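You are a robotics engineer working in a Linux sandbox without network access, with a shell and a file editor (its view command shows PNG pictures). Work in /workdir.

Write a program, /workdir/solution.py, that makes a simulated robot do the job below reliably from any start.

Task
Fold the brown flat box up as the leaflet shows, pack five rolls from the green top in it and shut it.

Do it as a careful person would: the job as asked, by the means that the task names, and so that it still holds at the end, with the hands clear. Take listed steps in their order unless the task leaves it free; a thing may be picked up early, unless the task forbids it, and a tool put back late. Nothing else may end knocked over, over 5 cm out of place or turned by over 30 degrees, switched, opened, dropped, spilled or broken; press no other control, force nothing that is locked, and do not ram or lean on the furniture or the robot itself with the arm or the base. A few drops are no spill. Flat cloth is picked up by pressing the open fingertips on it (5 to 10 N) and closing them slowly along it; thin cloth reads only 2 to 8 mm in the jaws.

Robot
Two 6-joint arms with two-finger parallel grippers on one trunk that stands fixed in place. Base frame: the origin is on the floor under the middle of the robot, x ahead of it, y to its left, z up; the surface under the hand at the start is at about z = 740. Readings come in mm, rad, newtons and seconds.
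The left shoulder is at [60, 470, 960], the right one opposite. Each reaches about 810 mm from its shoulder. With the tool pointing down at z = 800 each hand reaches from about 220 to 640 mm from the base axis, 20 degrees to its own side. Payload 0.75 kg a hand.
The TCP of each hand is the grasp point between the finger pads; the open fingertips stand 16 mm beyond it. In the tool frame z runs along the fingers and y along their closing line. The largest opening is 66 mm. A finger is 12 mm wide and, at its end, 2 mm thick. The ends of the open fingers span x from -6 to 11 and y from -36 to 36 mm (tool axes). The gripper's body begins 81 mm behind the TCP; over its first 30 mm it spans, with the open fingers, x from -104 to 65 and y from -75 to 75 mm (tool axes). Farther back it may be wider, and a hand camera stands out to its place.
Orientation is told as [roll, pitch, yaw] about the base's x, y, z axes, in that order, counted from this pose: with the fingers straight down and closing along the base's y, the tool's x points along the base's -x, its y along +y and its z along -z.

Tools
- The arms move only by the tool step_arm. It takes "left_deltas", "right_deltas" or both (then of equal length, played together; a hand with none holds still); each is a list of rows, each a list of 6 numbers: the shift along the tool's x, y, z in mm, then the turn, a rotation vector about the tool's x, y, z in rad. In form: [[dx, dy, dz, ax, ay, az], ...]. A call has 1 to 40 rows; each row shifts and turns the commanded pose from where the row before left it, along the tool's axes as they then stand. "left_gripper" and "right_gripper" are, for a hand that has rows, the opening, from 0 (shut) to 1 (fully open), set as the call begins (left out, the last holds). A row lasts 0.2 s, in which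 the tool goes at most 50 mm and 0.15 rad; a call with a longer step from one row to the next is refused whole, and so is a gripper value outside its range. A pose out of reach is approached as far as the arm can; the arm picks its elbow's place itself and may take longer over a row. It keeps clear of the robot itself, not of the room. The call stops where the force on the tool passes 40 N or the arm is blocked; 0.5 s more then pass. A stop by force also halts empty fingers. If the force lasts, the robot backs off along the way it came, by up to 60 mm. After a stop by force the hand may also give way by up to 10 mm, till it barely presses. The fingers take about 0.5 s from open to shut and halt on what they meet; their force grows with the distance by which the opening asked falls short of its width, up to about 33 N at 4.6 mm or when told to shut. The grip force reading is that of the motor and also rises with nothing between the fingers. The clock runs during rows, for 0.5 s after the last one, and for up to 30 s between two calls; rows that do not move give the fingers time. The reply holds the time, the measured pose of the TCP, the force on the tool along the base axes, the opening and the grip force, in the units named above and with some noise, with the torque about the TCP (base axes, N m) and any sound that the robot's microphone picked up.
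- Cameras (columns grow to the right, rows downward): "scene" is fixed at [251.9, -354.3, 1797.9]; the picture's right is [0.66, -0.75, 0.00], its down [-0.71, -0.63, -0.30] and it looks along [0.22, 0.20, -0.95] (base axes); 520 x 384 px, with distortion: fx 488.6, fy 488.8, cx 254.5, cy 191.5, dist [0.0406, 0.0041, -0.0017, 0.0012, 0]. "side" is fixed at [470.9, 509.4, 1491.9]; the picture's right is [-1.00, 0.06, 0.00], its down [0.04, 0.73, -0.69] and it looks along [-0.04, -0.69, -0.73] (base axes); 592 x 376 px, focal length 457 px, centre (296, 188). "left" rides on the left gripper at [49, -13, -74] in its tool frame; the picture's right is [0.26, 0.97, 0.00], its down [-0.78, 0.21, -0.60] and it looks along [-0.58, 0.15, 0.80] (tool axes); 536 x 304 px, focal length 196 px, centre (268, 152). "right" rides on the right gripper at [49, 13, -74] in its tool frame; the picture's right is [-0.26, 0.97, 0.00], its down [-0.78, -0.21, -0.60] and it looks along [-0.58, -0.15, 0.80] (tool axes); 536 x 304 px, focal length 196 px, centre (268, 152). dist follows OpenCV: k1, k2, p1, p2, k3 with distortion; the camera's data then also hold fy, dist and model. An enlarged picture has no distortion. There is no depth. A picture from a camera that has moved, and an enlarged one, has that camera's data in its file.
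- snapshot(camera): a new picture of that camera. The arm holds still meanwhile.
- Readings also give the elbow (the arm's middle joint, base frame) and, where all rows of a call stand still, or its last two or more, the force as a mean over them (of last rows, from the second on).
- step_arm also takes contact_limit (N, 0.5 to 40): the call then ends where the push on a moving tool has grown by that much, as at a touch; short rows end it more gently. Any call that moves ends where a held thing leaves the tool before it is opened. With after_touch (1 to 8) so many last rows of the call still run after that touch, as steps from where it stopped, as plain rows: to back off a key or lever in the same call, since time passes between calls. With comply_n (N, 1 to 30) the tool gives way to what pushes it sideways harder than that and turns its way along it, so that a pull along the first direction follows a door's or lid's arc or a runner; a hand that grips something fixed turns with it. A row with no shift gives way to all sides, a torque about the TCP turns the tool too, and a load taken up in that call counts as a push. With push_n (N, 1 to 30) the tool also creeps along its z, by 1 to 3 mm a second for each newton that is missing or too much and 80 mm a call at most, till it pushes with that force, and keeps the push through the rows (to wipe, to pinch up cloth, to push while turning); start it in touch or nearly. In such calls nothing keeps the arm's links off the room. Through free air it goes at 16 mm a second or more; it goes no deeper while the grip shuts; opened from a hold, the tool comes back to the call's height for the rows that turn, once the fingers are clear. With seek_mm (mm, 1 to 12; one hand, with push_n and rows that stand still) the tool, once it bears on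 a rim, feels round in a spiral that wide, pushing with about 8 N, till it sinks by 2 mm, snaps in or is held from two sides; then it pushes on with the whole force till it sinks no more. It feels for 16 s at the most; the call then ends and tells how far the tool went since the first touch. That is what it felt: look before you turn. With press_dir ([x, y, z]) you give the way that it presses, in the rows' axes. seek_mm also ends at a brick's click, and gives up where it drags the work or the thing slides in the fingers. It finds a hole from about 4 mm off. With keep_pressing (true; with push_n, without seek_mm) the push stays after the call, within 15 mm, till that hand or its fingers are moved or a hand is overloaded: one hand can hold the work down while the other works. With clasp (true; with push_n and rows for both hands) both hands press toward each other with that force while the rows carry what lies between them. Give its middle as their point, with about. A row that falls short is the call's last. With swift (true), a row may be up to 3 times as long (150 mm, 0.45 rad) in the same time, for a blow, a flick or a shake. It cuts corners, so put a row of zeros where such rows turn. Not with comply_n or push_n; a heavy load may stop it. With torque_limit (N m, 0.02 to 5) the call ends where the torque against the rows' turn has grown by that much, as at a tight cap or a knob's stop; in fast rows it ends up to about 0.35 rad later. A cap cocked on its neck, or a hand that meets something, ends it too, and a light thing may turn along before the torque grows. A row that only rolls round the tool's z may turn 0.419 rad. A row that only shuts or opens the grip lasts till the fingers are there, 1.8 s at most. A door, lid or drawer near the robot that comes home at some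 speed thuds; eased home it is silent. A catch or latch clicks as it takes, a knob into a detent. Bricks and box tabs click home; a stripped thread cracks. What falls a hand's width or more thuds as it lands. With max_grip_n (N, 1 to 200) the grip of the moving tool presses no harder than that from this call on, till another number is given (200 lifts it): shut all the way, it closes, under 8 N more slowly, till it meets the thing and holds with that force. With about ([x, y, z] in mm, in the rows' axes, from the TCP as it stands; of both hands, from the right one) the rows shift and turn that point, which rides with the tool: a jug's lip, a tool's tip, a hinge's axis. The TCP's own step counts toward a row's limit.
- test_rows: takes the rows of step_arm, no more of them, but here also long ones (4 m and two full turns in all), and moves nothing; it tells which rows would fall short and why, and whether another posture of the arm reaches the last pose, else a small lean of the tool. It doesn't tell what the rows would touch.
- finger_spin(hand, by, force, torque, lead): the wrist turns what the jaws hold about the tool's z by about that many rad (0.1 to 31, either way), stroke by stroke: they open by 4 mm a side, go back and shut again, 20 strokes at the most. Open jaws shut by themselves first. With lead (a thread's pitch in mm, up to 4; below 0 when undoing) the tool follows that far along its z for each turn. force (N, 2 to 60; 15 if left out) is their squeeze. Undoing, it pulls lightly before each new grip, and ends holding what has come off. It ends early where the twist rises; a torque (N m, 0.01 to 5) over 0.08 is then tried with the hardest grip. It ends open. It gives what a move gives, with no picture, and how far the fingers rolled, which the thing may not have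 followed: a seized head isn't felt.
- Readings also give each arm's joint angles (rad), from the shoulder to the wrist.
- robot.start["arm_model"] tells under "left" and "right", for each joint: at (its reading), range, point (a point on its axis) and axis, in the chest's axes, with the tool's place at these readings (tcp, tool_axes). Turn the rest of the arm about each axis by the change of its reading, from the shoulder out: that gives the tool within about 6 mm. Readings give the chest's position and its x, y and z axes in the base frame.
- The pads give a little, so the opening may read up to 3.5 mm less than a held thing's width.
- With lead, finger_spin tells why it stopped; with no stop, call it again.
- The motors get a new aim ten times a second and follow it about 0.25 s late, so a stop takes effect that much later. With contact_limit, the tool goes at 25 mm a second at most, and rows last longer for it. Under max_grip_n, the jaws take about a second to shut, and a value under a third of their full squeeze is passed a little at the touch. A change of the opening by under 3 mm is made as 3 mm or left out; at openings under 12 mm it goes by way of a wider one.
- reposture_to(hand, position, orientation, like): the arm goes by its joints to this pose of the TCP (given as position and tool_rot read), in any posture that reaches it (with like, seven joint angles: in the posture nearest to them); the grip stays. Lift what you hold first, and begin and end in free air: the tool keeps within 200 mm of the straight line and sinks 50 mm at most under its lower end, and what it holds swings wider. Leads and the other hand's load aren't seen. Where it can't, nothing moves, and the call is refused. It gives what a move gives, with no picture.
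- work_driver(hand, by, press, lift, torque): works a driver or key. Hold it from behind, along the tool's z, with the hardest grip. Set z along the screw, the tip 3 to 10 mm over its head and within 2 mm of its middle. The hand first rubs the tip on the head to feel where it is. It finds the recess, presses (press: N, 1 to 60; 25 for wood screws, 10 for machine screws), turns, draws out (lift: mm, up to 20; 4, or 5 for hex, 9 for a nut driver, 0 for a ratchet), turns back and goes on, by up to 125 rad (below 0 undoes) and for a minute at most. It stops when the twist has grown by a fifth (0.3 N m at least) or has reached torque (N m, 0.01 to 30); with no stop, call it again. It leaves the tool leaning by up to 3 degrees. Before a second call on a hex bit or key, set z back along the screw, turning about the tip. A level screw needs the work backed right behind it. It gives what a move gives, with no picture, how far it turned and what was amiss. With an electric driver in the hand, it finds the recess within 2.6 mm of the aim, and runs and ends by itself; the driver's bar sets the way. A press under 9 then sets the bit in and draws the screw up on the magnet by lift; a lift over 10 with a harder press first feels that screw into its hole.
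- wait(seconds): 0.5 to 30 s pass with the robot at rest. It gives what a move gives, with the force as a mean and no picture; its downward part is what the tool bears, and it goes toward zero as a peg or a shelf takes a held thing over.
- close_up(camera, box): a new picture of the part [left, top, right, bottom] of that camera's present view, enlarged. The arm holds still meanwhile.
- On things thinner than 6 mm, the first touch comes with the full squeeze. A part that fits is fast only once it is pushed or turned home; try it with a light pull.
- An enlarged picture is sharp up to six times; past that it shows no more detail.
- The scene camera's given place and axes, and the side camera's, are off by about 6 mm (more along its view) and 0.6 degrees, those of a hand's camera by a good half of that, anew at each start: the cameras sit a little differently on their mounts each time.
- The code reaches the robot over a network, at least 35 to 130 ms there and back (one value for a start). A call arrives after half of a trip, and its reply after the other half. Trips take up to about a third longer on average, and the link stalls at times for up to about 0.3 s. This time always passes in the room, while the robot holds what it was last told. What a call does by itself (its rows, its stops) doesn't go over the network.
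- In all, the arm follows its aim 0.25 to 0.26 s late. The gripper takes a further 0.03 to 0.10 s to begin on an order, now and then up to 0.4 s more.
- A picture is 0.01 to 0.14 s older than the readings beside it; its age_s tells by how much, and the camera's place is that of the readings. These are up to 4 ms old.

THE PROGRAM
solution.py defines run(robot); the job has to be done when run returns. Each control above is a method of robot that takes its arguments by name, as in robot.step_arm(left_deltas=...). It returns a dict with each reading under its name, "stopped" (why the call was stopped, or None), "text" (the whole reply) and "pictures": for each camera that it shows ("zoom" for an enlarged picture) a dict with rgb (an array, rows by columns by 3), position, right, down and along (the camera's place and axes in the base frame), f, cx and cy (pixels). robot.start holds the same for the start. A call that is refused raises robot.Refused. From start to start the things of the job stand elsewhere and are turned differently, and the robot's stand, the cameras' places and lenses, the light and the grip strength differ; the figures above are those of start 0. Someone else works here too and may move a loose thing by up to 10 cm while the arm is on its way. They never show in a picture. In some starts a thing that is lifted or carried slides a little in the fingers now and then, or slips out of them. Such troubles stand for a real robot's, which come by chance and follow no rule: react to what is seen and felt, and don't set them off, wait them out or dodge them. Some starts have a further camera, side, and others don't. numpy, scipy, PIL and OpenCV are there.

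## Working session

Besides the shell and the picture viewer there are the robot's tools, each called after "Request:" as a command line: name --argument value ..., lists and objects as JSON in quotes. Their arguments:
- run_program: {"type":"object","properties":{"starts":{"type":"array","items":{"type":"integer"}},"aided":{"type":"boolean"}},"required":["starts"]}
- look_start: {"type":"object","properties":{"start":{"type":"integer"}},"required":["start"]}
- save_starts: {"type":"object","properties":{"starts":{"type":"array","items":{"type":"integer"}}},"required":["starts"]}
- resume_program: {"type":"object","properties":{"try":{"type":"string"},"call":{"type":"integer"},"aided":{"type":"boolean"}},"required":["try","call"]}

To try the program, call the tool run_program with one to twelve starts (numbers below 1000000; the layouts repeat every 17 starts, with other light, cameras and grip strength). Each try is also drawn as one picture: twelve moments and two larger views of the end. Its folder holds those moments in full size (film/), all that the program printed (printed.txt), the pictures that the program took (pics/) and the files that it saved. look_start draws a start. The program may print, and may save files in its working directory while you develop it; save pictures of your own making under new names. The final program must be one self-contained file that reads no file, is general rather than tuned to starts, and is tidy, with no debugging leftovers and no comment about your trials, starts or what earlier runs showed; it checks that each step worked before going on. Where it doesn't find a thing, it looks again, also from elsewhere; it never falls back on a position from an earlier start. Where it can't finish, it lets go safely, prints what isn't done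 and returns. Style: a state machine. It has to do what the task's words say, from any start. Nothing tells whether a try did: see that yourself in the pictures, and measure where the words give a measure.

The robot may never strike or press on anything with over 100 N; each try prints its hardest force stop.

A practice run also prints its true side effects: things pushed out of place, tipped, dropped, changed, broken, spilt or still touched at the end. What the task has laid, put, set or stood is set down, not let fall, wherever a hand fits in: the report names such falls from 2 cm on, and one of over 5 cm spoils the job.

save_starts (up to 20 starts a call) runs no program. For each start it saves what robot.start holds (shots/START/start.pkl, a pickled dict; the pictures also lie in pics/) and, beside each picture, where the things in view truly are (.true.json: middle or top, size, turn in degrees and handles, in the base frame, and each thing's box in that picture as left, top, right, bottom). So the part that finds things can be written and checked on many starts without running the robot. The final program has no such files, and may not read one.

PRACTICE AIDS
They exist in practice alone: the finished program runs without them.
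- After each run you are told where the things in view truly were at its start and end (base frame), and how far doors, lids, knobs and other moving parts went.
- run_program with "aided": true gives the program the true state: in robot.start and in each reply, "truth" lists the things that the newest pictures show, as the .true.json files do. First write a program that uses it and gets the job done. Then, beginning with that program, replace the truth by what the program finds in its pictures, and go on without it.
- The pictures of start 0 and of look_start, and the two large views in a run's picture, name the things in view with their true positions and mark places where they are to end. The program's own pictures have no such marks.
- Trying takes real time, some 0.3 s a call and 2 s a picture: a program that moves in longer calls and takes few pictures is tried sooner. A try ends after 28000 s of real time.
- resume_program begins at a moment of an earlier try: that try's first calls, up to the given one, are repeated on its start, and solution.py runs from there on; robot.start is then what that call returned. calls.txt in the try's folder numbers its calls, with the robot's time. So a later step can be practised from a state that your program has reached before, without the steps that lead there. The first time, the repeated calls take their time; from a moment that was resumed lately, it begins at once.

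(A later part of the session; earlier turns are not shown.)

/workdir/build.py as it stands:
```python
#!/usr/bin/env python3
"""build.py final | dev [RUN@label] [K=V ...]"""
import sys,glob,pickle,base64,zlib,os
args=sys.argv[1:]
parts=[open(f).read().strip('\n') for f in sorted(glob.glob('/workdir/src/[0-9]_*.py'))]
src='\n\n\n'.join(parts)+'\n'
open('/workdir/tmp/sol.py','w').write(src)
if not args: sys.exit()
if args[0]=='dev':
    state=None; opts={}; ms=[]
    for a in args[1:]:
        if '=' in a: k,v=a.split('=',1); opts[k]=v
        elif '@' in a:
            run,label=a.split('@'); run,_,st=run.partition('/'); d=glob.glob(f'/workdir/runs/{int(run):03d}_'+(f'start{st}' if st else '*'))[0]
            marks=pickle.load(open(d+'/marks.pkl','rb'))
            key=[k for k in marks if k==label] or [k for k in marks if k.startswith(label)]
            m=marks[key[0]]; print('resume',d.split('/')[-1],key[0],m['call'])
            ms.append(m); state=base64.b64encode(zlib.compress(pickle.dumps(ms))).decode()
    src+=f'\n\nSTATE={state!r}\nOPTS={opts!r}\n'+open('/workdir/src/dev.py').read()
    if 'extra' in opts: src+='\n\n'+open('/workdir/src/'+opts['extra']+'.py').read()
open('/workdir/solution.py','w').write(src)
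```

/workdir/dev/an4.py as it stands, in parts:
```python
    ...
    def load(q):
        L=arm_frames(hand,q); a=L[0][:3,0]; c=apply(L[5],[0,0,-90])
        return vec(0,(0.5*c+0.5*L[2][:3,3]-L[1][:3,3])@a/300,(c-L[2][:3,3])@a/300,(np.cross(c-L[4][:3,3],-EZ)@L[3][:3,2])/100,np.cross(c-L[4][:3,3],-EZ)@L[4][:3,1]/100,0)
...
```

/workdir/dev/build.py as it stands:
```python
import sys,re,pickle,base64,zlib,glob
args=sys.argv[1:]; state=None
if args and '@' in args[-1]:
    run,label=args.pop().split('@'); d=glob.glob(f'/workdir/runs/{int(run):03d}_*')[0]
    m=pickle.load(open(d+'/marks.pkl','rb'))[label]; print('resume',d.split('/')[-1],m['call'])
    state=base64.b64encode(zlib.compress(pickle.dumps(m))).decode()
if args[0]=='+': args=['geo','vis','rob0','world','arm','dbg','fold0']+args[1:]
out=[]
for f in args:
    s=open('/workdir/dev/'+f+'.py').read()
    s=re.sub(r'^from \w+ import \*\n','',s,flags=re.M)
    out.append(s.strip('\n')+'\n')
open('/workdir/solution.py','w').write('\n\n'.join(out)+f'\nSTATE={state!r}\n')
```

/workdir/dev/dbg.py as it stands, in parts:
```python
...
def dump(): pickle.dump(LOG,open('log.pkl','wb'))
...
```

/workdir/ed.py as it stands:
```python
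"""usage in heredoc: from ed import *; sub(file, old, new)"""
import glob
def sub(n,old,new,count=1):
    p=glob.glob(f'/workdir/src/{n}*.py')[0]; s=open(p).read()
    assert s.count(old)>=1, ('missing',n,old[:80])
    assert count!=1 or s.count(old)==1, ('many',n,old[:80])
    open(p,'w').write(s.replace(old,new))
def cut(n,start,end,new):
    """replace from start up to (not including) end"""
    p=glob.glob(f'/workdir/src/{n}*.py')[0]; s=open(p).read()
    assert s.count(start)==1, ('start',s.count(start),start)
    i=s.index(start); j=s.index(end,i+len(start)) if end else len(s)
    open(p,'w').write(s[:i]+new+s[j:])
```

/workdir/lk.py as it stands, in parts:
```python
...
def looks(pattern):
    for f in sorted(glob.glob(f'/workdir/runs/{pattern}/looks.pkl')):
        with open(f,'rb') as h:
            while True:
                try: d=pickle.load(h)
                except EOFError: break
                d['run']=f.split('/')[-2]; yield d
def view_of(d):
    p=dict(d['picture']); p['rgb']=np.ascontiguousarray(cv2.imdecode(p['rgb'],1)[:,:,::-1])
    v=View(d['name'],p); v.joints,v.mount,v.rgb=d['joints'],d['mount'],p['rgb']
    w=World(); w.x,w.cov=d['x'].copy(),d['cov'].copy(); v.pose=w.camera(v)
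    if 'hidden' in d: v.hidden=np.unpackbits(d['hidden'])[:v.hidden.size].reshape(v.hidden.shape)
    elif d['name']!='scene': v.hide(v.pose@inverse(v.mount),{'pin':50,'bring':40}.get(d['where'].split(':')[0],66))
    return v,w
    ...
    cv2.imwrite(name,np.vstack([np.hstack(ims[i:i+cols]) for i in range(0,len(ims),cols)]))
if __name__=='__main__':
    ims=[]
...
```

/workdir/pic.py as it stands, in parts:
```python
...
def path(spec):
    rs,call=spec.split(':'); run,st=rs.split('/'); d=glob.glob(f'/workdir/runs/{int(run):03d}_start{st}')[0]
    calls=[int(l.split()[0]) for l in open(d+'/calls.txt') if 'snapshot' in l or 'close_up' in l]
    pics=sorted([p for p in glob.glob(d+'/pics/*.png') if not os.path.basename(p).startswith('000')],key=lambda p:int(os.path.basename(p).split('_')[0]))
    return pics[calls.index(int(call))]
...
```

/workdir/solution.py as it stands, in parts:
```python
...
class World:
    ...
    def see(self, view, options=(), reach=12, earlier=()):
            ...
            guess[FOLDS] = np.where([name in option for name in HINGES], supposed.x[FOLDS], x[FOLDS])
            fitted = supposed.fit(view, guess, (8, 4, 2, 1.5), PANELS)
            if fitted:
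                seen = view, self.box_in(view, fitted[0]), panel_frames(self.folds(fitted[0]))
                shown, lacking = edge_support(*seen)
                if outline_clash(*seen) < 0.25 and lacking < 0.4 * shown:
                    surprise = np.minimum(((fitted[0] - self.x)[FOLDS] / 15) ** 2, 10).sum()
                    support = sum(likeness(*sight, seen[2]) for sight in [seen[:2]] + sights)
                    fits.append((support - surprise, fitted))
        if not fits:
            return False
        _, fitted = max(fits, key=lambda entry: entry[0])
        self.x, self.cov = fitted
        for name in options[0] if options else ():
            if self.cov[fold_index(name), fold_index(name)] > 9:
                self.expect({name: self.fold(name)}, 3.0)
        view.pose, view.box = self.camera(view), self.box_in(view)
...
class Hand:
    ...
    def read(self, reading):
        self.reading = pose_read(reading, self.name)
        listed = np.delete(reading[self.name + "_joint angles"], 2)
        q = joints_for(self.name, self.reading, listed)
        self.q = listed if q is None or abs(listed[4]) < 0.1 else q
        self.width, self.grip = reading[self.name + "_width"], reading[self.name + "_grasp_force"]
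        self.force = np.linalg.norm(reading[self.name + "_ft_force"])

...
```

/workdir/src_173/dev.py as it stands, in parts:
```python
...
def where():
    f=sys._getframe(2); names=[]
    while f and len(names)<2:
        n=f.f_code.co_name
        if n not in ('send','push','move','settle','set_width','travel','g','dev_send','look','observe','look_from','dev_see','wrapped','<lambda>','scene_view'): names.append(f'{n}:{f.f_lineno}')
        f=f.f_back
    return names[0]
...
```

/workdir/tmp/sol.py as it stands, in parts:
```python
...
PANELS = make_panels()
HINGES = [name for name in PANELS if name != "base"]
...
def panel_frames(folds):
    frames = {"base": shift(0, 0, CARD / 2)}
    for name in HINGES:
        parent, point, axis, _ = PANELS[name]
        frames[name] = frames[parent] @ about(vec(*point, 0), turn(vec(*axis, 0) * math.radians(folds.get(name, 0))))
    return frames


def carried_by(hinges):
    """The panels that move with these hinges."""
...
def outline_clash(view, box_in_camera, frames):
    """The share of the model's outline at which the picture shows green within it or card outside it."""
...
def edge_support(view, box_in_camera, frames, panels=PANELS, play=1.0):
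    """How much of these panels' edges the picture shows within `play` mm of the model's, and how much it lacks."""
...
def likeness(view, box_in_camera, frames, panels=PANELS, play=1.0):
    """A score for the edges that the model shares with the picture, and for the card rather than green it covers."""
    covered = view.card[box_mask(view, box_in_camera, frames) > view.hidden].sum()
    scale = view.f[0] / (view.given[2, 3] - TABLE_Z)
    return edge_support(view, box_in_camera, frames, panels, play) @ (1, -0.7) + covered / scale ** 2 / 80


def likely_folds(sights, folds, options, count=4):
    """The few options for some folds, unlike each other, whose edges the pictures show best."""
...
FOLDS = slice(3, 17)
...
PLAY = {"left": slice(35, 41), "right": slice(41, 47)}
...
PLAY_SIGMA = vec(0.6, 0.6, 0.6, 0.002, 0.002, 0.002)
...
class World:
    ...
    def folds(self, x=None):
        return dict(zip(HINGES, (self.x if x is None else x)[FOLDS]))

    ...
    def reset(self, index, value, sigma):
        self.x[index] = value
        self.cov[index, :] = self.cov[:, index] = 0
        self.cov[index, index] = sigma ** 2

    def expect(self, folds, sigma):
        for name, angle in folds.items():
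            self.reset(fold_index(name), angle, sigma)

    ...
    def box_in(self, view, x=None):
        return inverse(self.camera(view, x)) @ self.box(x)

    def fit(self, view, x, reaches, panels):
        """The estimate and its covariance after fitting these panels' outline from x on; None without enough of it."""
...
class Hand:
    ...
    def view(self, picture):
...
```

View /workdir/tmp/m.png

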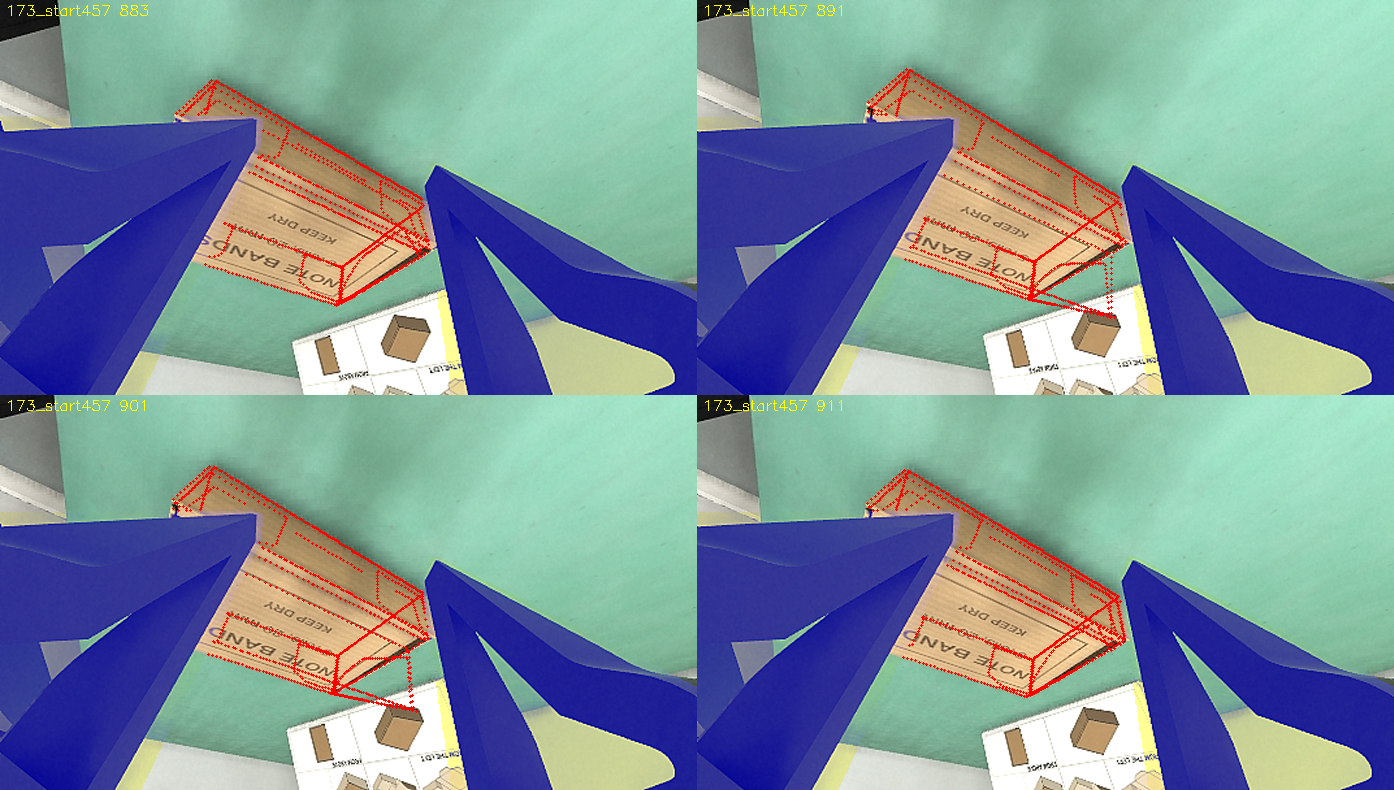

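```bash
cd /workdir; nproc; cat > tmp/clashtest.py <<'E'
import sys; sys.path.insert(0,'/workdir')
from lk import *
import multiprocessing as mp, copy
def cands(d):
    v,w=view_of(d); options=d['options']; reach=d['reach']; self=w; view=v
    if view.name in PLAY:
        for i, sigma in enumerate(PLAY_SIGMA): self.reset(PLAY[view.name].start + i, 0.0, sigma)
    steady = [name for name in PANELS if not options or name not in carried_by(options[0])]
    x = (self.fit(view, self.x, [r for r in (40, 24, 12, 6) if r <= reach], steady) or [self.x])[0]
    out=[]
    for option in likely_folds([(view, self.box_in(view, x))], self.folds(x), options):
        supposed, guess = copy.deepcopy(self), x.copy()
        supposed.expect(option, 6.0)
        guess[FOLDS] = np.where([name in option for name in HINGES], supposed.x[FOLDS], x[FOLDS])
        fitted = supposed.fit(view, guess, (8, 4, 2, 1.5), PANELS)
        if fitted:
            seen = view, self.box_in(view, fitted[0]), panel_frames(self.folds(fitted[0]))
            shown, lacking = edge_support(*seen); c=outline_clash(*seen)
            if c < 0.25 and lacking < 0.4 * shown:
                surprise = np.minimum(((fitted[0] - self.x)[FOLDS] / 15) ** 2, 10).sum()
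                f=self.folds(fitted[0]); tr=d['truth']
                err=max([abs(f[k]-tr[k]) for k in options[0] if k in tr and k not in('rim','inner')] or [0])
                out.append((likeness(*seen)-surprise,c,err,shown))
    return d['run'],d['n'],d['where'],out
if __name__=='__main__':
    ds=[d for p in('173_*','169_*') for d in looks(p) if d['options'] and not d['earlier'] and d['truth']]
    print(len(ds))
    with mp.Pool() as P: R=P.map(cands,ds,4)
    pickle.dump(R,open('tmp/cands.pkl','wb'))
E
time OMP_NUM_THREADS=1 OPENBLAS_NUM_THREADS=1 timeout 570 python3 tmp/clashtest.py
```

```text
2
1044
real	6m17.328s
user	12m21.038s
sys	0m1.149s
```

```bash
cd /workdir; python3 - <<'E'
import pickle,numpy as np
R=pickle.load(open('tmp/cands.pkl','rb'))
for K in (0,0.5,1,2):
    bad=[];ch=[]
    for run,n,wh,out in R:
        if not out: continue
        b0=max(out,key=lambda o:o[0]); b=max(out,key=lambda o:o[0]-K*o[1]*o[3])
        if b[2]>10: bad.append((run,n,wh.split(':')[0],round(b[2])))
        if abs(b[2]-b0[2])>4: ch.append((run,n,wh.split(':')[0],round(b0[2]),round(b[2])))
    print(K,len(bad)); print('  bad',bad if K in(0,1) else ''); print('  changed',ch)
for r in R:
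    if r[0]=='173_start457' and r[1] in (883,891,901,911): print(r[:3],np.round(r[3],2).tolist())
E
```

```text
0 12
  bad [('173_start451', 166, 'measure_flap', 11), ('173_start451', 604, 'measure_flap', 11), ('173_start451', 676, 'measure_flap', 16), ('173_start453', 730, 'measure_flap', 25), ('173_start456', 218, 'measure_flap', 14), ('173_start457', 891, 'check', 23), ('173_start457', 901, 'check', 22), ('173_start459', 692, 'measure_flap', 21), ('169_start438', 153, 'measure_flap', 10), ('169_start444', 158, 'measure_flap', 11), ('169_start445', 134, 'measure_flap', 12), ('169_start446', 661, 'measure_flap', 11)]
  changed []
0.5 10
  bad 
  changed [('173_start457', 891, 'check', 23, 2), ('173_start457', 901, 'check', 22, 2)]
1 10
  bad [('173_start451', 166, 'measure_flap', 11), ('173_start451', 604, 'measure_flap', 11), ('173_start451', 676, 'measure_flap', 16), ('173_start453', 730, 'measure_flap', 25), ('173_start456', 218, 'measure_flap', 14), ('173_start459', 692, 'measure_flap', 21), ('169_start438', 153, 'measure_flap', 10), ('169_start444', 158, 'measure_flap', 11), ('169_start445', 134, 'measure_flap', 12), ('169_start446', 661, 'measure_flap', 11)]
  changed [('173_start457', 891, 'check', 23, 2), ('173_start457', 901, 'check', 22, 2)]
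2 9
  bad 
  changed [('173_start457', 891, 'check', 23, 2), ('173_start457', 901, 'check', 22, 2), ('169_start444', 158, 'measure_flap', 11, 3)]
('173_start457', 883, 'check:2104') [[398.44, 0.01, 2.0, 201.44], [395.13, 0.01, 3.07, 198.68], [397.38, 0.01, 2.37, 200.44]]
('173_start457', 891, 'check:2104') [[413.94, 0.01, 2.0, 214.86], [410.51, 0.01, 2.99, 211.1], [418.92, 0.24, 22.94, 239.33], [398.11, 0.24, 23.66, 217.76]]
('173_start457', 901, 'check:2104') [[409.55, 0.01, 2.2, 210.84], [406.38, 0.01, 2.48, 207.63], [424.85, 0.24, 22.16, 244.55], [354.14, 0.24, 23.87, 189.99]]
('173_start457', 911, 'check:2104') [[375.33, 0.0, 3.41, 185.33], [404.75, 0.0, 2.73, 214.69], [398.02, 0.23, 24.74, 225.49], [405.4, 0.01, 3.35, 214.14]]
```

```bash
cd /workdir; python3 - <<'E'
from ed import *
sub(3,"""                shown, lacking = edge_support(*seen)
                if outline_clash(*seen) < 0.25 and lacking < 0.4 * shown:""","""                (shown, lacking), clash = edge_support(*seen), outline_clash(*seen)
                if clash < 0.25 and lacking < 0.4 * shown:""")
sub(3,"fits.append((support - surprise, fitted))","fits.append((support - surprise - clash * shown, fitted))")
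E
./build.py final; python3 -m py_compile solution.py && echo ok; awk 'length>120' solution.py | wc -l; wc -l solution.py; grep -n "print(" solution.py; grep -n "#" solution.py; grep -nE "open\(|pickle|truth|aided" solution.py; python3 - <<'E'
import ast,re,collections
src=open('/workdir/solution.py').read(); t=ast.parse(src)
names=[]
for n in ast.walk(t):
    if isinstance(n,(ast.FunctionDef,ast.ClassDef)): names.append(n.name)
for n in t.body:
    if isinstance(n,ast.Assign):
        for x in ast.walk(n.targets[0]):
            if isinstance(x,ast.Name): names.append(x.id)
    if isinstance(n,ast.Import): names+= [(a.asname or a.name) for a in n.names]
    if isinstance(n,ast.ImportFrom): names+= [(a.asname or a.name) for a in n.names]
print([n for n in names if len(re.findall(r'\b'+re.escape(n)+r'\b',src))<2])
# unused locals/args
for f in ast.walk(t):
    if isinstance(f,ast.FunctionDef):
        loads={x.id for x in ast.walk(f) if isinstance(x,ast.Name) and isinstance(x.ctx,ast.Load)}
        st={x.id for x in ast.walk(f) if isinstance(x,ast.Name) and isinstance(x.ctx,ast.Store)}|{a.arg for a in f.args.args}
        u=st-loads-{'_','self'}
        if u: print(f.name,u)
E
cp -r src src_174
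```

```text
ok
0
2190 solution.py
2175:            print(f"Setback in {STEPS[failed].words}: {trouble}")
2185:        print("The box is folded, packed with five rolls and shut.")
2190:    print("Not done:", ", ".join(step.words for step in list(STEPS.values())[list(STEPS).index(state):]))
21:# ---------------------------------------------------------------------------------------------------------- frames
124:# ------------------------------------------------------------------------------------------------------------- box
190:# ------------------------------------------------------------------------------------------------------------- arm
278:# -------------------------------------------------------------------------------------------------------- pictures
661:# ----------------------------------------------------------------------------------------------------------- world
781:# ------------------------------------------------------------------------------------------------------------ arms
1028:# ----------------------------------------------------------------------------------------------------------- moves
1259:# ------------------------------------------------------------------------------------------------------------- job
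1299:    # ---- looking
1403:    # ---- holding and shifting the box
1495:    # ---- folding
1716:    # ---- lid
1785:    # ---- rolls
1894:    # ---- states
['run']
```

```bash
cd /workdir; cat src/1_geometry.py src/4_rig.py
```

```text
"""Folds a flat mailer box, packs five rolls into it and shuts it.

The box's frame has its origin under the middle of the base panel. Its x runs to the "far" side wall and its y to the
front wall. Folds are in degrees from flat, lengths in mm.
"""
import collections
import contextlib
import copy
import math
import re

import cv2
import numpy as np
from scipy.spatial.transform import Rotation


class Setback(Exception):
    """A step did not go as it should."""


# ---------------------------------------------------------------------------------------------------------- frames

DOWN = np.diag([-1.0, 1.0, -1.0])
EX, EY, EZ = np.eye(3)
TABLE_Z = 740.0


def vec(*xs):
    return np.array(xs, float)


def unit(v):
    return np.asarray(v, float) / np.linalg.norm(v)


def sin(degrees):
    return math.sin(math.radians(degrees))


def cos(degrees):
    return math.cos(math.radians(degrees))


def xz(degrees):
    return vec(cos(degrees), 0, sin(degrees))


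def bearing(v):
    return math.degrees(math.atan2(v[1], v[0]))


def nearest(points, to, within=math.inf):
    """The point nearest to another, or that one itself if none lies within a distance of it."""
    near = [point for point in points if np.linalg.norm(point - to) < within]
    return min(near, key=lambda point: np.linalg.norm(point - to), default=to)


def turn(rotvec):
    return cv2.Rodrigues(np.asarray(rotvec, float))[0]


def turn_deg(axis, degrees):
    return turn(unit(axis) * math.radians(degrees))


def rotvec_of(rot):
    return Rotation.from_matrix(rot).as_rotvec()


def frame(rot=None, pos=None):
    t = np.eye(4)
    if rot is not None:
        t[:3, :3] = rot
    if pos is not None:
        t[:3, 3] = pos
    return t


def inverse(t):
    return frame(t[:3, :3].T, -t[:3, :3].T @ t[:3, 3])


def apply(t, points):
    return np.asarray(points, float) @ t[:3, :3].T + t[:3, 3]


def about(point, rot):
    point = np.asarray(point, float)
    return frame(rot, point - rot @ point)


def shift(*xyz):
    return frame(pos=vec(*xyz))


def nudge(x):
    return frame(turn(x[3:6]), x[:3])


def on_table(x, y, yaw=0.0):
    return frame(turn(EZ * yaw), vec(x, y, TABLE_Z))


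def between(a, b, t):
    return frame(a[:3, :3] @ turn(t * rotvec_of(a[:3, :3].T @ b[:3, :3])), a[:3, 3] + t * (b[:3, 3] - a[:3, 3]))


def apart(a, b):
    """Distance and angle between two poses."""
    d = inverse(a) @ b
    return np.linalg.norm(d[:3, 3]), math.degrees(np.linalg.norm(rotvec_of(d[:3, :3])))


def spaced(poses, step, twist):
    """The path through the poses, without the first, in steps of at most so many mm and rad."""
    out = []
    for a, b in zip(poses, poses[1:]):
        mm, degrees = apart(a, b)
        n = max(1, math.ceil(max(mm / step, math.radians(degrees) / twist) - 1e-6))
        out += [between(a, b, (i + 1) / n) for i in range(n)]
    return out


# ------------------------------------------------------------------------------------------------------------- box

CARD, HALF = 2.7, 1.35
WALL, RIM, LID = 52.9, 7.0, 153.8
FLAP_LENGTH = {"near side": 53.2, "far side": 53.2, "near wing": 44.7, "far wing": 44.7, "tuck": 45.1, "rim": 57.5}
ROLL_RADIUS, ROLL_HEIGHT, ROLLS = 27.0, 20.0, 5


def mirrored(half):
    return half + [(-x, y) for x, y in reversed(half)]


def make_panels():
    """For each panel of the flat blank: its parent, a point of its crease, the crease's axis and its outline."""
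    panels = {
        "base": (None, (0, 0), (1, 0), mirrored([(106.5, -81.6), (106.5, 81.6)])),
        "front": ("base", (0, 81.6), (1, 0), mirrored([(108.0, 81.6), (108.0, 134.5)])),
        "rim": ("front", (0, 134.5), (1, 0), mirrored([(103.8, 134.5), (103.8, 141.5)])),
        "inner": ("rim", (0, 141.5), (1, 0), mirrored([(103.6, 141.5), (100.9, 192.0)])),
        "back": ("base", (0, -81.6), (-1, 0), mirrored([(106.6, -134.4), (106.6, -81.6)])),
        "lid": ("back", (0, -134.4), (-1, 0), mirrored([(102.6, -288.4), (102.6, -134.4)])),
        "tuck": ("lid", (0, -288.2), (-1, 0), mirrored([(85.8, -333.3), (97.6, -288.2)])),
    }
    wall = [(106.5, -79.0), (159.7, -79.0), (159.7, 79.0), (106.5, 79.0)]
    ear = [(109.7, 78.2), (157.7, 78.2), (157.7, 118.2), (147.7, 137.9), (109.7, 137.9)]
    wing = [(102.2, -280.9), (146.9, -264.1), (146.9, -190.6), (138.1, -173.0), (129.2, -159.5), (120.2, -149.6),
            (111.3, -143.5), (102.2, -141.3)]
    for s, side in ((1, "far"), (-1, "near")):
        panels[side + " side"] = ("base", (s * 106.5, 0), (0, -s), [(s * x, y) for x, y in wall][::s])
        for e, end in ((1, "front"), (-1, "back")):
            outline = [(s * x, e * y) for x, y in ear][::s * e]
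            panels[f"{side} {end} ear"] = (side + " side", (0, e * 78.2), (e, 0), outline)
        panels[side + " wing"] = ("lid", (s * 102.2, 0), (0, -s), [(s * x, y) for x, y in wing][::s])
    return panels


PANELS = make_panels()
HINGES = [name for name in PANELS if name != "base"]
CORNERS = {name: np.array([(x, y, z) for z in (-CARD / 2, CARD / 2) for x, y in panel[3]])
           for name, panel in PANELS.items()}


def panel_frames(folds):
    frames = {"base": shift(0, 0, CARD / 2)}
    for name in HINGES:
        parent, point, axis, _ = PANELS[name]
        frames[name] = frames[parent] @ about(vec(*point, 0), turn(vec(*axis, 0) * math.radians(folds.get(name, 0))))
    return frames


def carried_by(hinges):
    """The panels that move with these hinges."""
    moving = set(hinges)
    for name in HINGES:
        if PANELS[name][0] in moving:
            moving.add(name)
    return moving


def crease_frame(name, along=0.0):
    """A frame on a crease of the flat blank: x points out over the flap, z up."""
    _, point, axis, _ = PANELS[name]
    a = vec(*axis, 0)
    return frame(np.column_stack([np.cross(EZ, a), -a, EZ]), vec(*point, CARD / 2) + np.abs(a) * along)


# ------------------------------------------------------------------------------------------------------------- arm

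UPPER, FORE, HAND, CROOK = 305.9, 300.0, 199.7, 0.1974
SHOULDER_STOP, WRIST_STOP = 1.2217, 2.1991
SHOULDER = {"left": vec(60, 470, 960), "right": vec(60, -470, 960)}
OPEN = 66.0
TIP = vec(2.6, 0, 16.0)


def arm_frames(hand, q):
    """Frames of the six links; the last is the TCP."""
    s = 1.0 if hand == "right" else -1.0
    t1 = frame(turn(EZ * s * q[0]), SHOULDER[hand])
    t2 = t1 @ frame(turn(EY * q[1]))
    t3 = t2 @ shift(UPPER * math.sin(CROOK), 0, UPPER * math.cos(CROOK)) @ frame(turn(EY * q[2]))
    t4 = t3 @ shift(0, 0, FORE) @ frame(turn(EZ * s * q[3]))
    t5 = t4 @ frame(turn(EY * q[4]))
    t6 = t5 @ frame(turn(EZ * s * q[5])) @ shift(0, 0, HAND)
    return t1, t2, t3, t4, t5, t6


def wrist_from_shoulder(hand, tool):
    return tool[:3, 3] - HAND * tool[:3, 2] - SHOULDER[hand]


def joints_for(hand, tool, near=None):
    """Joint angles for a pose of the TCP, or None where it is out of reach."""
    s = 1.0 if hand == "right" else -1.0
    w = wrist_from_shoulder(hand, tool)
    d = np.linalg.norm(w)
    if not 60 < d < UPPER + FORE - 0.5:
        return None
    azimuth = math.atan2(w[1], w[0])
    lean = math.atan2(math.hypot(w[0], w[1]), w[2]) - math.acos((UPPER ** 2 + d * d - FORE ** 2) / (2 * UPPER * d))
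    bend = math.pi - math.acos((UPPER ** 2 + FORE ** 2 - d * d) / (2 * UPPER * FORE))
    r = (turn(EZ * azimuth) @ turn(EY * (lean + bend))).T @ tool[:3, :3]
    pitch = math.acos(np.clip(r[2, 2], -1, 1))
    options = []
    for k in (1, -1):
        roll = math.atan2(k * r[1, 2], k * r[0, 2])
        spin = math.atan2(k * r[2, 1], -k * r[2, 0])
        options.append(vec(s * azimuth, lean - CROOK, bend + CROOK, s * roll, k * pitch, s * spin))
    if near is None:
        return options[0]
    return min(options, key=lambda q: np.abs(q - near)[3:].sum())


def jacobian(hand, q):
    """Shift and turn of the TCP for each radian of each joint."""
    s = 1.0 if hand == "right" else -1.0
    links = arm_frames(hand, q)
    columns = []
    for link, axis in zip(links, (s * EZ, EY, EY, s * EZ, EY, s * EZ)):
        a = link[:3, :3] @ axis
        columns.append(np.concatenate([np.cross(a, links[-1][:3, 3] - link[:3, 3]), a]))
    return np.array(columns).T


def pointing(tip, toward=0.0, tilt=0.0, spin=0.0):
    """The tool with the middle of its fingertips at a point, tilted toward a bearing and spun round its own axis."""
    rot = turn_deg(EZ, toward) @ turn_deg(-EY, tilt) @ turn_deg(EZ, spin) @ DOWN
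    return frame(rot, np.asarray(tip, float) - rot @ TIP)


def spare_reach(hand, tool):
    """How much farther the arm could stretch at a pose."""
    w = wrist_from_shoulder(hand, tool)
    d = np.linalg.norm(w)
    short = min(max(math.acos(w[2] / d) - CROOK - SHOULDER_STOP, 0), 1)
    return UPPER * math.cos(short) + math.sqrt(FORE ** 2 - (UPPER * math.sin(short)) ** 2) - d


def is_handy(hand, tool, spare):
    """Whether the arm reaches a pose with so much to spare and with its wrist bent."""
    return spare_reach(hand, tool) > spare and joints_for(hand, tool)[4] > 0.15


def within_reach(hand, tool, spare=14.0):
    """The pose, tilted about its fingertips as far as the arm needs to get there."""
    tip = apply(tool, TIP)
    axis = np.cross(tip - SHOULDER[hand], EZ)
    for tilt in range(46):
        tilted = about(tip, turn_deg(axis, tilt)) @ tool
        if spare_reach(hand, tilted) > spare and joints_for(hand, tilted)[4] < WRIST_STOP - 0.08:
            return tilted
    return None
# ------------------------------------------------------------------------------------------------------------ arms

LEVER = vec(450, 450, 350, 200, 200, 40)
STIFFNESS = vec(43, 265, 227, 10.4, 37, 10.4) * 1e3
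FULL_GRIP = 200


def pose_read(reading, hand):
    rot = Rotation.from_euler("xyz", reading[hand + "_tool_rot"]).as_matrix() @ DOWN
    return frame(rot, reading[hand + "_position"])


def row_of(a, b):
    d = inverse(a) @ b
    return [float(x) for x in (*d[:3, 3], *rotvec_of(d[:3, :3]))]


class Hand:
    """One arm with its gripper and camera. It is led by its joints, ahead of them by what their friction takes."""

    def __init__(self, name, robot, world):
        self.name, self.robot, self.world = name, robot, world
        self.read(robot.start)
        self.learned = {1: np.zeros(6), -1: np.zeros(6)}
        self.taken_at, self.clicks, self.other, self.cast = None, 0, None, None
        self.start_here()
        picture = robot.start["pictures"][name]
        self.given_mount, self.fitted_mount = inverse(self.reading) @ View(name, picture).given, None
        self.view(picture)

    def read(self, reading):
        self.reading = pose_read(reading, self.name)
        listed = np.delete(reading[self.name + "_joint angles"], 2)
        q = joints_for(self.name, self.reading, listed)
        self.q = listed if q is None or abs(listed[4]) < 0.1 else q
        self.width, self.grip = reading[self.name + "_width"], reading[self.name + "_grasp_force"]
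        self.force = np.linalg.norm(reading[self.name + "_ft_force"])

    def start_here(self):
        self.sent, self.aim = self.reading, self.q.copy()
        self.way, self.lag, self.run_up, self.press = np.zeros(6), np.zeros(6), np.zeros(6), 0.0

    def drop_plans(self):
        """Forgets what was planned and not played."""
        commanded = joints_for(self.name, self.sent, self.q)
        self.aim, self.press = self.q.copy(), 0.0
        self.lag = np.zeros(6) if commanded is None else np.clip(self.q - commanded, -0.03, 0.03)

    @property
    def pose(self):
        return self.world.tool(self.name, self.q)

    @property
    def goal(self):
        return self.world.tool(self.name, self.aim)

    def joints(self, pose):
        offset = self.world.x[JOINT_OFFSET[self.name]]
        q = joints_for(self.name, pose, self.aim + offset)
        if q is None:
            raise Setback(f"a pose is out of the {self.name} hand's reach")
        return q - offset

    def wrist_turn(self, pose):
        """How far the last joint is turned at a pose; large where it is out of reach."""
        q = joints_for(self.name, pose)
        return 9.0 if q is None else abs(q[5])

    def friction_lag(self, q, way):
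        behind = apply(arm_frames(self.name, q)[-1], vec(0, 0, -90))
        reach = np.linalg.norm((behind - SHOULDER[self.name])[:2])
        forward = vec(-4, -17, -6, -3, -7, -4) * 1e-3 + self.learned[1]
        backward = vec(3, max(12 + 0.1 * (reach - 280), 12), 10, 4, 3, 3) * 1e-3 + self.learned[-1]
        return np.where(way > 0, forward, backward)

    def plan(self, poses, step=30.0, twist=0.11, press=0.0, at=0.0):
        """Commands that carry the tool through true poses, at last pressing down with a point of its closing line."""
        commands, self.run_up = [], np.zeros(6)
        poses = spaced([self.goal] + list(poses), step, twist)
        for pose, push in zip(poses, np.linspace(self.press, press, len(poses) + 1)[1:]):
            q = self.joints(pose)
            dq = q - self.aim
            way = np.where(np.abs(dq) < 1e-6, self.way, np.sign(dq))
            self.run_up = np.where(way == self.way, self.run_up, 0) + np.abs(dq)
            self.lag += np.clip(self.friction_lag(q, way) - self.lag, -8 * np.abs(dq), 8 * np.abs(dq))
            self.aim, self.way = q, way
            wrench = np.concatenate([-push * EZ, np.cross(pose[:3, :3] @ (TIP + at * EY), -push * EZ)])
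            lead = jacobian(self.name, q).T @ wrench / STIFFNESS
            lead[1] *= np.interp(self.lag[1], (-0.01, 0.02), (1.0, 1.35))
            commands.append(arm_frames(self.name, q - self.lag + lead)[-1])
        self.press = press
        return commands

    def correction(self):
        """The next command that takes up what is left of the joints' misses."""
        miss = self.aim - self.q
        for j in np.flatnonzero(np.abs(miss) * LEVER > 0.5):
            way = np.sign(miss[j])
            ahead = self.q[j] - (self.aim[j] - self.lag[j])
            usual = self.friction_lag(self.aim, np.full(6, way))[j]
            if way != self.way[j] or way * (ahead - usual) > 0.004:
                self.lag[j] = usual + way * 0.002
            else:
                self.lag[j] -= 0.8 * miss[j]
            self.way[j] = way
        return arm_frames(self.name, self.aim - self.lag)[-1]

    def send(self, commands, width=None, grip=None):
        """Plays commands, with an opening in mm and a limit on the grip in N."""
        orders, stops = {} if grip is None else {"max_grip_n": grip}, 0
        if width is not None:
            orders[self.name + "_gripper"] = float(np.clip(width / OPEN, 0, 1))
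        while commands:
            commands = spaced([self.sent] + commands, 48, 0.14)
            part, commands = commands[:40], commands[40:]
            orders[self.name + "_deltas"] = [row_of(a, b) for a, b in zip([self.sent] + part, part)]
            reply = self.robot.step_arm(**orders)
            self.read(reply)
            self.other.read(reply)
            self.sent = part[-1]
            self.listen(reply)
            beyond = next((key for key in reply if "out of reach" in key), None)
            if reply["stopped"]:
                row, kept = re.search(r"row (\d+)", reply["stopped"]), self.other.sent
                self.other.sent = self.other.reading
                self.reset_commands(reply)
                stops += 1
                if not ("left the tool" in reply["stopped"] and row) or self.taken_at is not None or stops > 4:
                    self.other.start_here()
                    self.start_here()
                    raise Setback(reply["stopped"])
                commands = part[int(row.group(1)) - 1:] + commands
                if self.other.press or self.other.width < 20:
                    self.other.send([kept])
            elif beyond:
                self.reset_commands(reply)
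                self.start_here()
                raise Setback(beyond)

    def reset_commands(self, reply):
        """After a stop the commanded pose is not known; this makes it that of the readings."""
        place, angles, joints = (list(reply[f"{self.name}_{key}"]) for key in ("position", "tool_rot", "joint angles"))
        self.sent = self.reading
        with contextlib.suppress(self.robot.Refused):
            self.listen(self.robot.reposture_to(hand=self.name, position=place, orientation=angles, like=joints))

    def listen(self, reply):
        self.clicks += str(reply.get("heard", "")).count("click")

    def push(self, poses, width=None, grip=None, settle=0, tolerance=1.0, **way):
        """Goes through poses, in touch with something or not, and corrects the last up to `settle` times."""
        self.send(self.plan(poses, **way), width, grip)
        self.settle(settle, tolerance)

    def move(self, poses, width=None, grip=None, settle=0, tolerance=1.0, **way):
        """Goes through poses in free air, and learns from the miss how the joints lag."""
        self.send(self.plan(poses, **way), width, grip)
        for j in np.flatnonzero(self.run_up > 0.02):
            self.learned[int(self.way[j])][j] += 0.4 * np.clip(self.q[j] - self.aim[j], -0.015, 0.015)
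        self.settle(settle, tolerance)

    def settle(self, times, tolerance):
        for _ in range(times):
            mm, degrees = apart(self.goal @ shift(*TIP), self.pose @ shift(*TIP))
            if mm < tolerance and degrees < tolerance / 2:
                return
            self.send([self.correction()])

    def set_width(self, width, rows=2, grip=None):
        self.send([self.sent] * rows, width, grip)

    def draw_back(self):
        """Takes the hand back along its fingers, tilted as the arm's reach needs; failing that, upward."""
        pose = within_reach(self.name, self.pose @ shift(0, 0, -75))
        if pose is None:
            self.send([up(75) @ self.sent])
        else:
            self.move([pose], step=15)

    def travel(self, goal, width=None, above=110.0, then=(), **way):
        """Goes up, across and down to a pose, turning the wrist the way that keeps it off its stops."""
        a, b = self.pose, goal.copy()
        a[2, 3], b[2, 3] = max(a[2, 3], TABLE_Z + above), max(b[2, 3], TABLE_Z + above)
        a, b = (pose if (near := within_reach(self.name, pose, 6)) is None else near for pose in (a, b))
        qa = self.joints(a) + self.world.x[JOINT_OFFSET[self.name]]
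        qb = joints_for(self.name, b)
        if qb is None:
            raise Setback(f"a pose is out of the {self.name} hand's reach")
        if abs(qb[3]) > 2:
            qb = joints_for(self.name, b, np.zeros(6))
        path = [frame(arm_frames(self.name, qa + k * (qb - qa))[-1][:3, :3], a[:3, 3] + k * (b - a)[:3, 3])
                for k in np.linspace(0, 1, 7)]
        path = [pose if (near := within_reach(self.name, pose, 5)) is None else near for pose in path]
        grip = FULL_GRIP if self.taken_at is None else None
        self.move(path + [goal, *then], width, grip, step=45, twist=0.13, **way)

    def view(self, picture):
        view = View(self.name, picture, self.cast)
        if self.fitted_mount is None and self.width > OPEN - 4:
            self.fitted_mount = fit_mount(view, self.given_mount, self.width)
        q = joints_for(self.name, view.given @ inverse(self.given_mount), self.q)
        view.joints = self.q.copy() if q is None or abs(self.q[4]) < 0.1 else q
        view.mount = self.given_mount if self.fitted_mount is None else self.fitted_mount
        view.pose = self.world.camera(view)
        return view

    def look(self):
        view = self.view(self.robot.snapshot(camera=self.name)["pictures"][self.name])
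        view.hide(view.pose @ inverse(view.mount), self.width)
        view.hide(self.other.pose, self.other.width)
        return view


def jaws(base, side, point, roll, width, lean=0.0):
    """Jaws that close along a frame's x, with the inner fingertip at a point and the outer one rolled up."""
    rot = turn_deg(-EY, roll) @ turn_deg(EX, lean) @ np.column_stack([side * EY, side * EX, -EZ])
    return base @ frame(rot, point - rot @ (TIP - side * width / 2 * EY))


class Across:
    """Poses of a hand whose jaws close across one of the box's creases, in that crease's frame."""

    def __init__(self, hand, name, along=0.0, lean=0.0):
        self.hand, self.local, self.lean = hand, crease_frame(name, along), lean
        turns = {}
        for self.side in (1, -1):
            upright = within_reach(hand.name, self.inner(vec(0, 0, 20), 0, OPEN, 0))
            turns[self.side] = 9.0 if upright is None else hand.wrist_turn(upright)
        self.side = min(turns, key=turns.get)

    @property
    def frame(self):
        return self.hand.world.box() @ self.local

    def inner(self, point, roll, width, lean=None):
        return jaws(self.frame, self.side, point, roll, width, self.lean if lean is None else lean)

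    def middle(self, point, roll, width, lean=None):
        return self.inner(point - width / 2 * xz(roll), roll, width, lean)

    def outer(self, point, roll, width=OPEN, lean=None):
        return self.inner(point - width * xz(roll), roll, width, lean)

    def inner_tip(self):
        return apply(inverse(self.frame) @ self.hand.pose, TIP - self.side * self.hand.width / 2 * EY)
```

Request:
run_program --starts '[460,461,462,463,464,465,466,467,468,469,470,471]' --aided false

```text
start 460: the program ran to its end; ended at 1491 s after 929 calls; force stops 0; side effects: none; picture: runs/174_start460/film.png
truly, at the start (base frame, mm): brown flat box middle [531.0, -317.0, 741.0], turned 179.0 degrees; roll middle [351.0, 13.0, 750.0], turned -102.0 degrees; brown flat box inside top [531.0, -319.0, 743.0], turned 179.0 degrees; roll middle [556.0, 134.0, 750.0], turned 54.0 degrees; roll middle [578.0, -17.0, 750.0], turned 122.0 degrees; roll middle [490.0, -44.0, 750.0], turned -22.0 degrees; roll middle [433.0, 121.0, 750.0], turned -58.0 degrees; brown flat box right side middle [398.0, -314.0, 741.0], turned to 0.0 degrees (shut 90.0, open 0.0); brown flat box right front ear middle [401.0, -207.0, 741.0], turned to -0.0 degrees (shut 90.0, open 0.0); brown flat box right back ear middle [396.0, -422.0, 741.0], turned to 0.0 degrees (shut 90.0, open 0.0); brown flat box front wall middle [534.0, -209.0, 741.0], turned to -0.0 degrees (shut 90.0, open 0.0); brown flat box wall top middle [534.0, -179.0, 741.0], turned to -0.0 degrees (shut 90.0, open 0.0); brown flat box inner wall middle [535.0, -150.0, 741.0], turned to -0.0 degrees (shut 90.0, open 0.0); brown flat box back wall middle [529.0, -425.0, 741.0], turned to -0.0 degrees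 (shut 90.0, open 0.0); brown flat box right lid wing middle [405.0, -529.0, 741.0], turned to 0.0 degrees (shut 90.0, open 0.0)
truly, at the end (base frame, mm): brown flat box middle [407.0, 63.0, 741.0], turned -179.0 degrees; roll middle [455.0, 19.0, 753.0], turned -1.0 degrees; brown flat box inside top [407.0, 61.0, 743.0], turned -179.0 degrees; roll middle [357.0, 17.0, 753.0], turned -102.0 degrees; roll middle [407.0, 60.0, 753.0], turned -60.0 degrees; roll middle [453.0, 99.0, 753.0], turned 101.0 degrees; roll middle [357.0, 98.0, 753.0], turned -61.0 degrees; hinge pin middle [439.0, 572.0, 759.0], turned -90.0 degrees; hinge pin middle [477.0, 572.0, 759.0], turned -90.0 degrees; hinge pin middle [515.0, 572.0, 759.0], turned -90.0 degrees; pin rest middle [495.0, 575.0, 750.0], turned -90.0 degrees; brown flat box wall top middle [405.0, 141.0, 795.0], turned to 87.8 degrees (shut 90.0, open 0.0); brown flat box right front ear middle [328.0, 140.0, 768.0], turned to 89.6 degrees (shut 90.0, open 0.0); hinge pin middle [553.0, 572.0, 759.0], turned -90.0 degrees; brown flat box front wall middle [405.0, 145.0, 768.0], turned to 89.5 degrees (shut 90.0, open 0.0); brown flat box inner wall middle [405.0, 138.0, 769.0], turned to 91.4 degrees (shut 90.0, open 0.0)
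truly, parts that move: brown flat box right side turns from 90 (shut) to 0 (open) degrees: 0 at the start, 0 to 141.7 on the way, 89.6 at the end; brown flat box right front ear turns from 90 (shut) to 0 (open) degrees: -0 at the start, -14.6 to 165.6 on the way, 89.6 at the end; brown flat box right back ear turns from 90 (shut) to 0 (open) degrees: 0 at the start, -14.5 to 170.4 on the way, 89.5 at the end; brown flat box front wall turns from 90 (shut) to 0 (open) degrees: -0 at the start, -1.1 to 91.2 on the way, 89.5 at the end; brown flat box wall top turns from 90 (shut) to 0 (open) degrees: -0 at the start, -0.1 to 98.5 on the way, 87.8 at the end; brown flat box inner wall turns from 90 (shut) to 0 (open) degrees: -0 at the start, -1.3 to 109.5 on the way, 91.4 at the end; brown flat box back wall turns from 90 (shut) to 0 (open) degrees: -0 at the start, -0.4 to 90.5 on the way, 87.7 at the end; brown flat box right lid wing turns from 90 (shut) to 0 (open) degrees: 0 at the start, 0 to 166 on the way, 93.8 at the end
Setback in putting the rolls aside: stopped in row 5 (right hand): the held thing left the tool; the commanded pose is now the measured one
Setback in packing the rolls: stopped in row 6 (left hand): the held thing left the tool; the commanded pose is now the measured one
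The box is folded, packed with five rolls and shut.

start 461: the program ran to its end; ended at 1465 s after 906 calls; force stops 0; side effects: none; picture: runs/174_start461/film.png
truly, at the start (base frame, mm): brown flat box middle [435.0, -249.0, 741.0], turned 179.0 degrees; roll middle [347.0, 76.0, 750.0], turned -33.0 degrees; brown flat box inside top [435.0, -250.0, 743.0], turned 179.0 degrees; roll middle [310.0, -24.0, 750.0], turned -65.0 degrees; roll middle [440.0, -20.0, 750.0], turned 10.0 degrees; roll middle [447.0, 82.0, 750.0], turned 29.0 degrees; roll middle [556.0, 22.0, 750.0], turned 82.0 degrees; brown flat box front wall middle [437.0, -140.0, 741.0], turned to -0.0 degrees (shut 90.0, open 0.0); brown flat box right front ear middle [304.0, -139.0, 741.0], turned to -0.0 degrees (shut 90.0, open 0.0); brown flat box wall top middle [438.0, -111.0, 741.0], turned to -0.0 degrees (shut 90.0, open 0.0); brown flat box right side middle [302.0, -246.0, 741.0], turned to 0.0 degrees (shut 90.0, open 0.0); brown flat box inner wall middle [438.0, -81.0, 741.0], turned to -0.0 degrees (shut 90.0, open 0.0); brown flat box back wall middle [433.0, -357.0, 741.0], turned to -0.0 degrees (shut 90.0, open 0.0); brown flat box right back ear middle [300.0, -354.0, 741.0], turned to 0.0 degrees (shut 90.0, open 0.0); brown flat box left front ear middle [570.0, -144.0, 741.0], turned to -0.0 degrees (shut 90.0, open 0.0); brown flat box left side middle [568.0, -251.0, 741.0], turned to 0.0 degrees (shut 90.0, open 0.0)
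truly, at the end (base frame, mm): brown flat box middle [401.0, 65.0, 741.0], turned -179.0 degrees; roll middle [354.0, 22.0, 753.0], turned -12.0 degrees; brown flat box inside top [401.0, 63.0, 743.0], turned -179.0 degrees; roll middle [449.0, 24.0, 753.0], turned -67.0 degrees; roll middle [449.0, 106.0, 753.0], turned 51.0 degrees; roll middle [354.0, 99.0, 753.0], turned -25.0 degrees; roll middle [402.0, 62.0, 753.0], turned -10.0 degrees; hinge pin middle [389.0, 522.0, 759.0], turned -90.0 degrees; hinge pin middle [427.0, 522.0, 759.0], turned -90.0 degrees; hinge pin middle [465.0, 522.0, 759.0], turned -90.0 degrees; pin rest middle [445.0, 525.0, 750.0], turned -90.0 degrees; hinge pin middle [503.0, 522.0, 759.0], turned -90.0 degrees; brown flat box wall top middle [399.0, 143.0, 795.0], turned to 87.4 degrees (shut 90.0, open 0.0); brown flat box right front ear middle [322.0, 141.0, 768.0], turned to 89.6 degrees (shut 90.0, open 0.0); brown flat box front wall middle [399.0, 146.0, 768.0], turned to 89.5 degrees (shut 90.0, open 0.0); brown flat box inner wall middle [399.0, 139.0, 769.0], turned to 91.8 degrees (shut 90.0, open 0.0)
truly, parts that move: brown flat box front wall turns from 90 (shut) to 0 (open) degrees: -0 at the start, -0.7 to 91.1 on the way, 89.5 at the end; brown flat box right front ear turns from 90 (shut) to 0 (open) degrees: -0 at the start, -18.7 to 169.9 on the way, 89.6 at the end; brown flat box wall top turns from 90 (shut) to 0 (open) degrees: -0 at the start, -0.1 to 98 on the way, 87.4 at the end; brown flat box right side turns from 90 (shut) to 0 (open) degrees: 0 at the start, 0 to 143.2 on the way, 89.7 at the end; brown flat box inner wall turns from 90 (shut) to 0 (open) degrees: -0 at the start, -1.5 to 112.6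 on the way, 91.8 at the end; brown flat box back wall turns from 90 (shut) to 0 (open) degrees: -0 at the start, -0.3 to 90.5 on the way, 87.7 at the end; brown flat box right back ear turns from 90 (shut) to 0 (open) degrees: 0 at the start, -18.7 to 169.2 on the way, 89.5 at the end; brown flat box left front ear turns from 90 (shut) to 0 (open) degrees: -0 at the start, -15 to 172 on the way, 89.6 at the end
Setback in putting the rolls aside: something is in the fingers' way
The box is folded, packed with five rolls and shut.

start 462: the program ran to its end; ended at 1358 s after 855 calls; force stops 0; side effects: none; picture: runs/174_start462/film.png
truly, at the start (base frame, mm): brown flat box middle [439.0, -175.0, 741.0], turned -178.0 degrees; roll middle [385.0, 89.0, 750.0], turned -90.0 degrees; brown flat box inside top [439.0, -176.0, 743.0], turned -178.0 degrees; roll middle [476.0, 84.0, 750.0], turned 18.0 degrees; roll middle [625.0, 83.0, 750.0], turned 81.0 degrees; roll middle [556.0, 180.0, 750.0], turned 83.0 degrees; roll middle [418.0, 168.0, 750.0], turned -23.0 degrees; brown flat box right side middle [306.0, -179.0, 741.0], turned to 0.0 degrees (shut 90.0, open 0.0); brown flat box inner wall middle [434.0, -7.0, 741.0], turned to -0.0 degrees (shut 90.0, open 0.0); brown flat box right front ear middle [303.0, -71.0, 741.0], turned to -0.0 degrees (shut 90.0, open 0.0); brown flat box wall top middle [435.0, -37.0, 741.0], turned to -0.0 degrees (shut 90.0, open 0.0); brown flat box front wall middle [436.0, -66.0, 741.0], turned to -0.0 degrees (shut 90.0, open 0.0); brown flat box right back ear middle [309.0, -286.0, 741.0], turned to 0.0 degrees (shut 90.0, open 0.0); brown flat box back wall middle [442.0, -283.0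, 741.0], turned to -0.0 degrees (shut 90.0, open 0.0); brown flat box right lid wing middle [323.0, -393.0, 741.0], turned to 0.0 degrees (shut 90.0, open 0.0); brown flat box left side middle [572.0, -171.0, 741.0], turned to 0.0 degrees (shut 90.0, open 0.0)
truly, at the end (base frame, mm): brown flat box middle [400.0, 18.0, 741.0], turned -180.0 degrees; roll middle [352.0, -28.0, 753.0], turned -130.0 degrees; brown flat box inside top [400.0, 16.0, 743.0], turned -180.0 degrees; roll middle [352.0, 55.0, 753.0], turned -3.0 degrees; roll middle [449.0, -25.0, 753.0], turned 38.0 degrees; roll middle [448.0, 55.0, 753.0], turned -104.0 degrees; roll middle [400.0, 14.0, 753.0], turned 109.0 degrees; hinge pin middle [439.0, 622.0, 759.0], turned -90.0 degrees; hinge pin middle [477.0, 622.0, 759.0], turned -90.0 degrees; hinge pin middle [515.0, 622.0, 759.0], turned -90.0 degrees; pin rest middle [495.0, 625.0, 750.0], turned -90.0 degrees; hinge pin middle [553.0, 622.0, 759.0], turned -90.0 degrees; brown flat box wall top middle [400.0, 96.0, 795.0], turned to 88.4 degrees (shut 90.0, open 0.0); brown flat box right front ear middle [323.0, 96.0, 768.0], turned to 89.6 degrees (shut 90.0, open 0.0); brown flat box front wall middle [400.0, 100.0, 768.0], turned to 89.5 degrees (shut 90.0, open 0.0); brown flat box inner wall middle [400.0, 93.0, 769.0], turned to 90.9 degrees (shut 90.0, open 0.0)
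truly, parts that move: brown flat box right side turns from 90 (shut) to 0 (open) degrees: 0 at the start, 0 to 136.5 on the way, 89.5 at the end; brown flat box inner wall turns from 90 (shut) to 0 (open) degrees: -0 at the start, -1.3 to 110.3 on the way, 90.9 at the end; brown flat box right front ear turns from 90 (shut) to 0 (open) degrees: -0 at the start, -5.5 to 164.4 on the way, 89.6 at the end; brown flat box wall top turns from 90 (shut) to 0 (open) degrees: -0 at the start, -0.1 to 98.7 on the way, 88.4 at the end; brown flat box front wall turns from 90 (shut) to 0 (open) degrees: -0 at the start, -1.8 to 90.6 on the way, 89.5 at the end; brown flat box right back ear turns from 90 (shut) to 0 (open) degrees: 0 at the start, -5.5 to 168.2 on the way, 89.6 at the end; brown flat box back wall turns from 90 (shut) to 0 (open) degrees: -0 at the start, -0.5 to 90.5 on the way, 89.6 at the end; brown flat box right lid wing turns from 90 (shut) to 0 (open) degrees: 0 at the start, 0 to 166.1 on the way, 92.2 at the end
The box is folded, packed with five rolls and shut.

start 463: the program ran to its end; ended at 1480 s after 918 calls; force stops 0; side effects: none; picture: runs/174_start463/film.png
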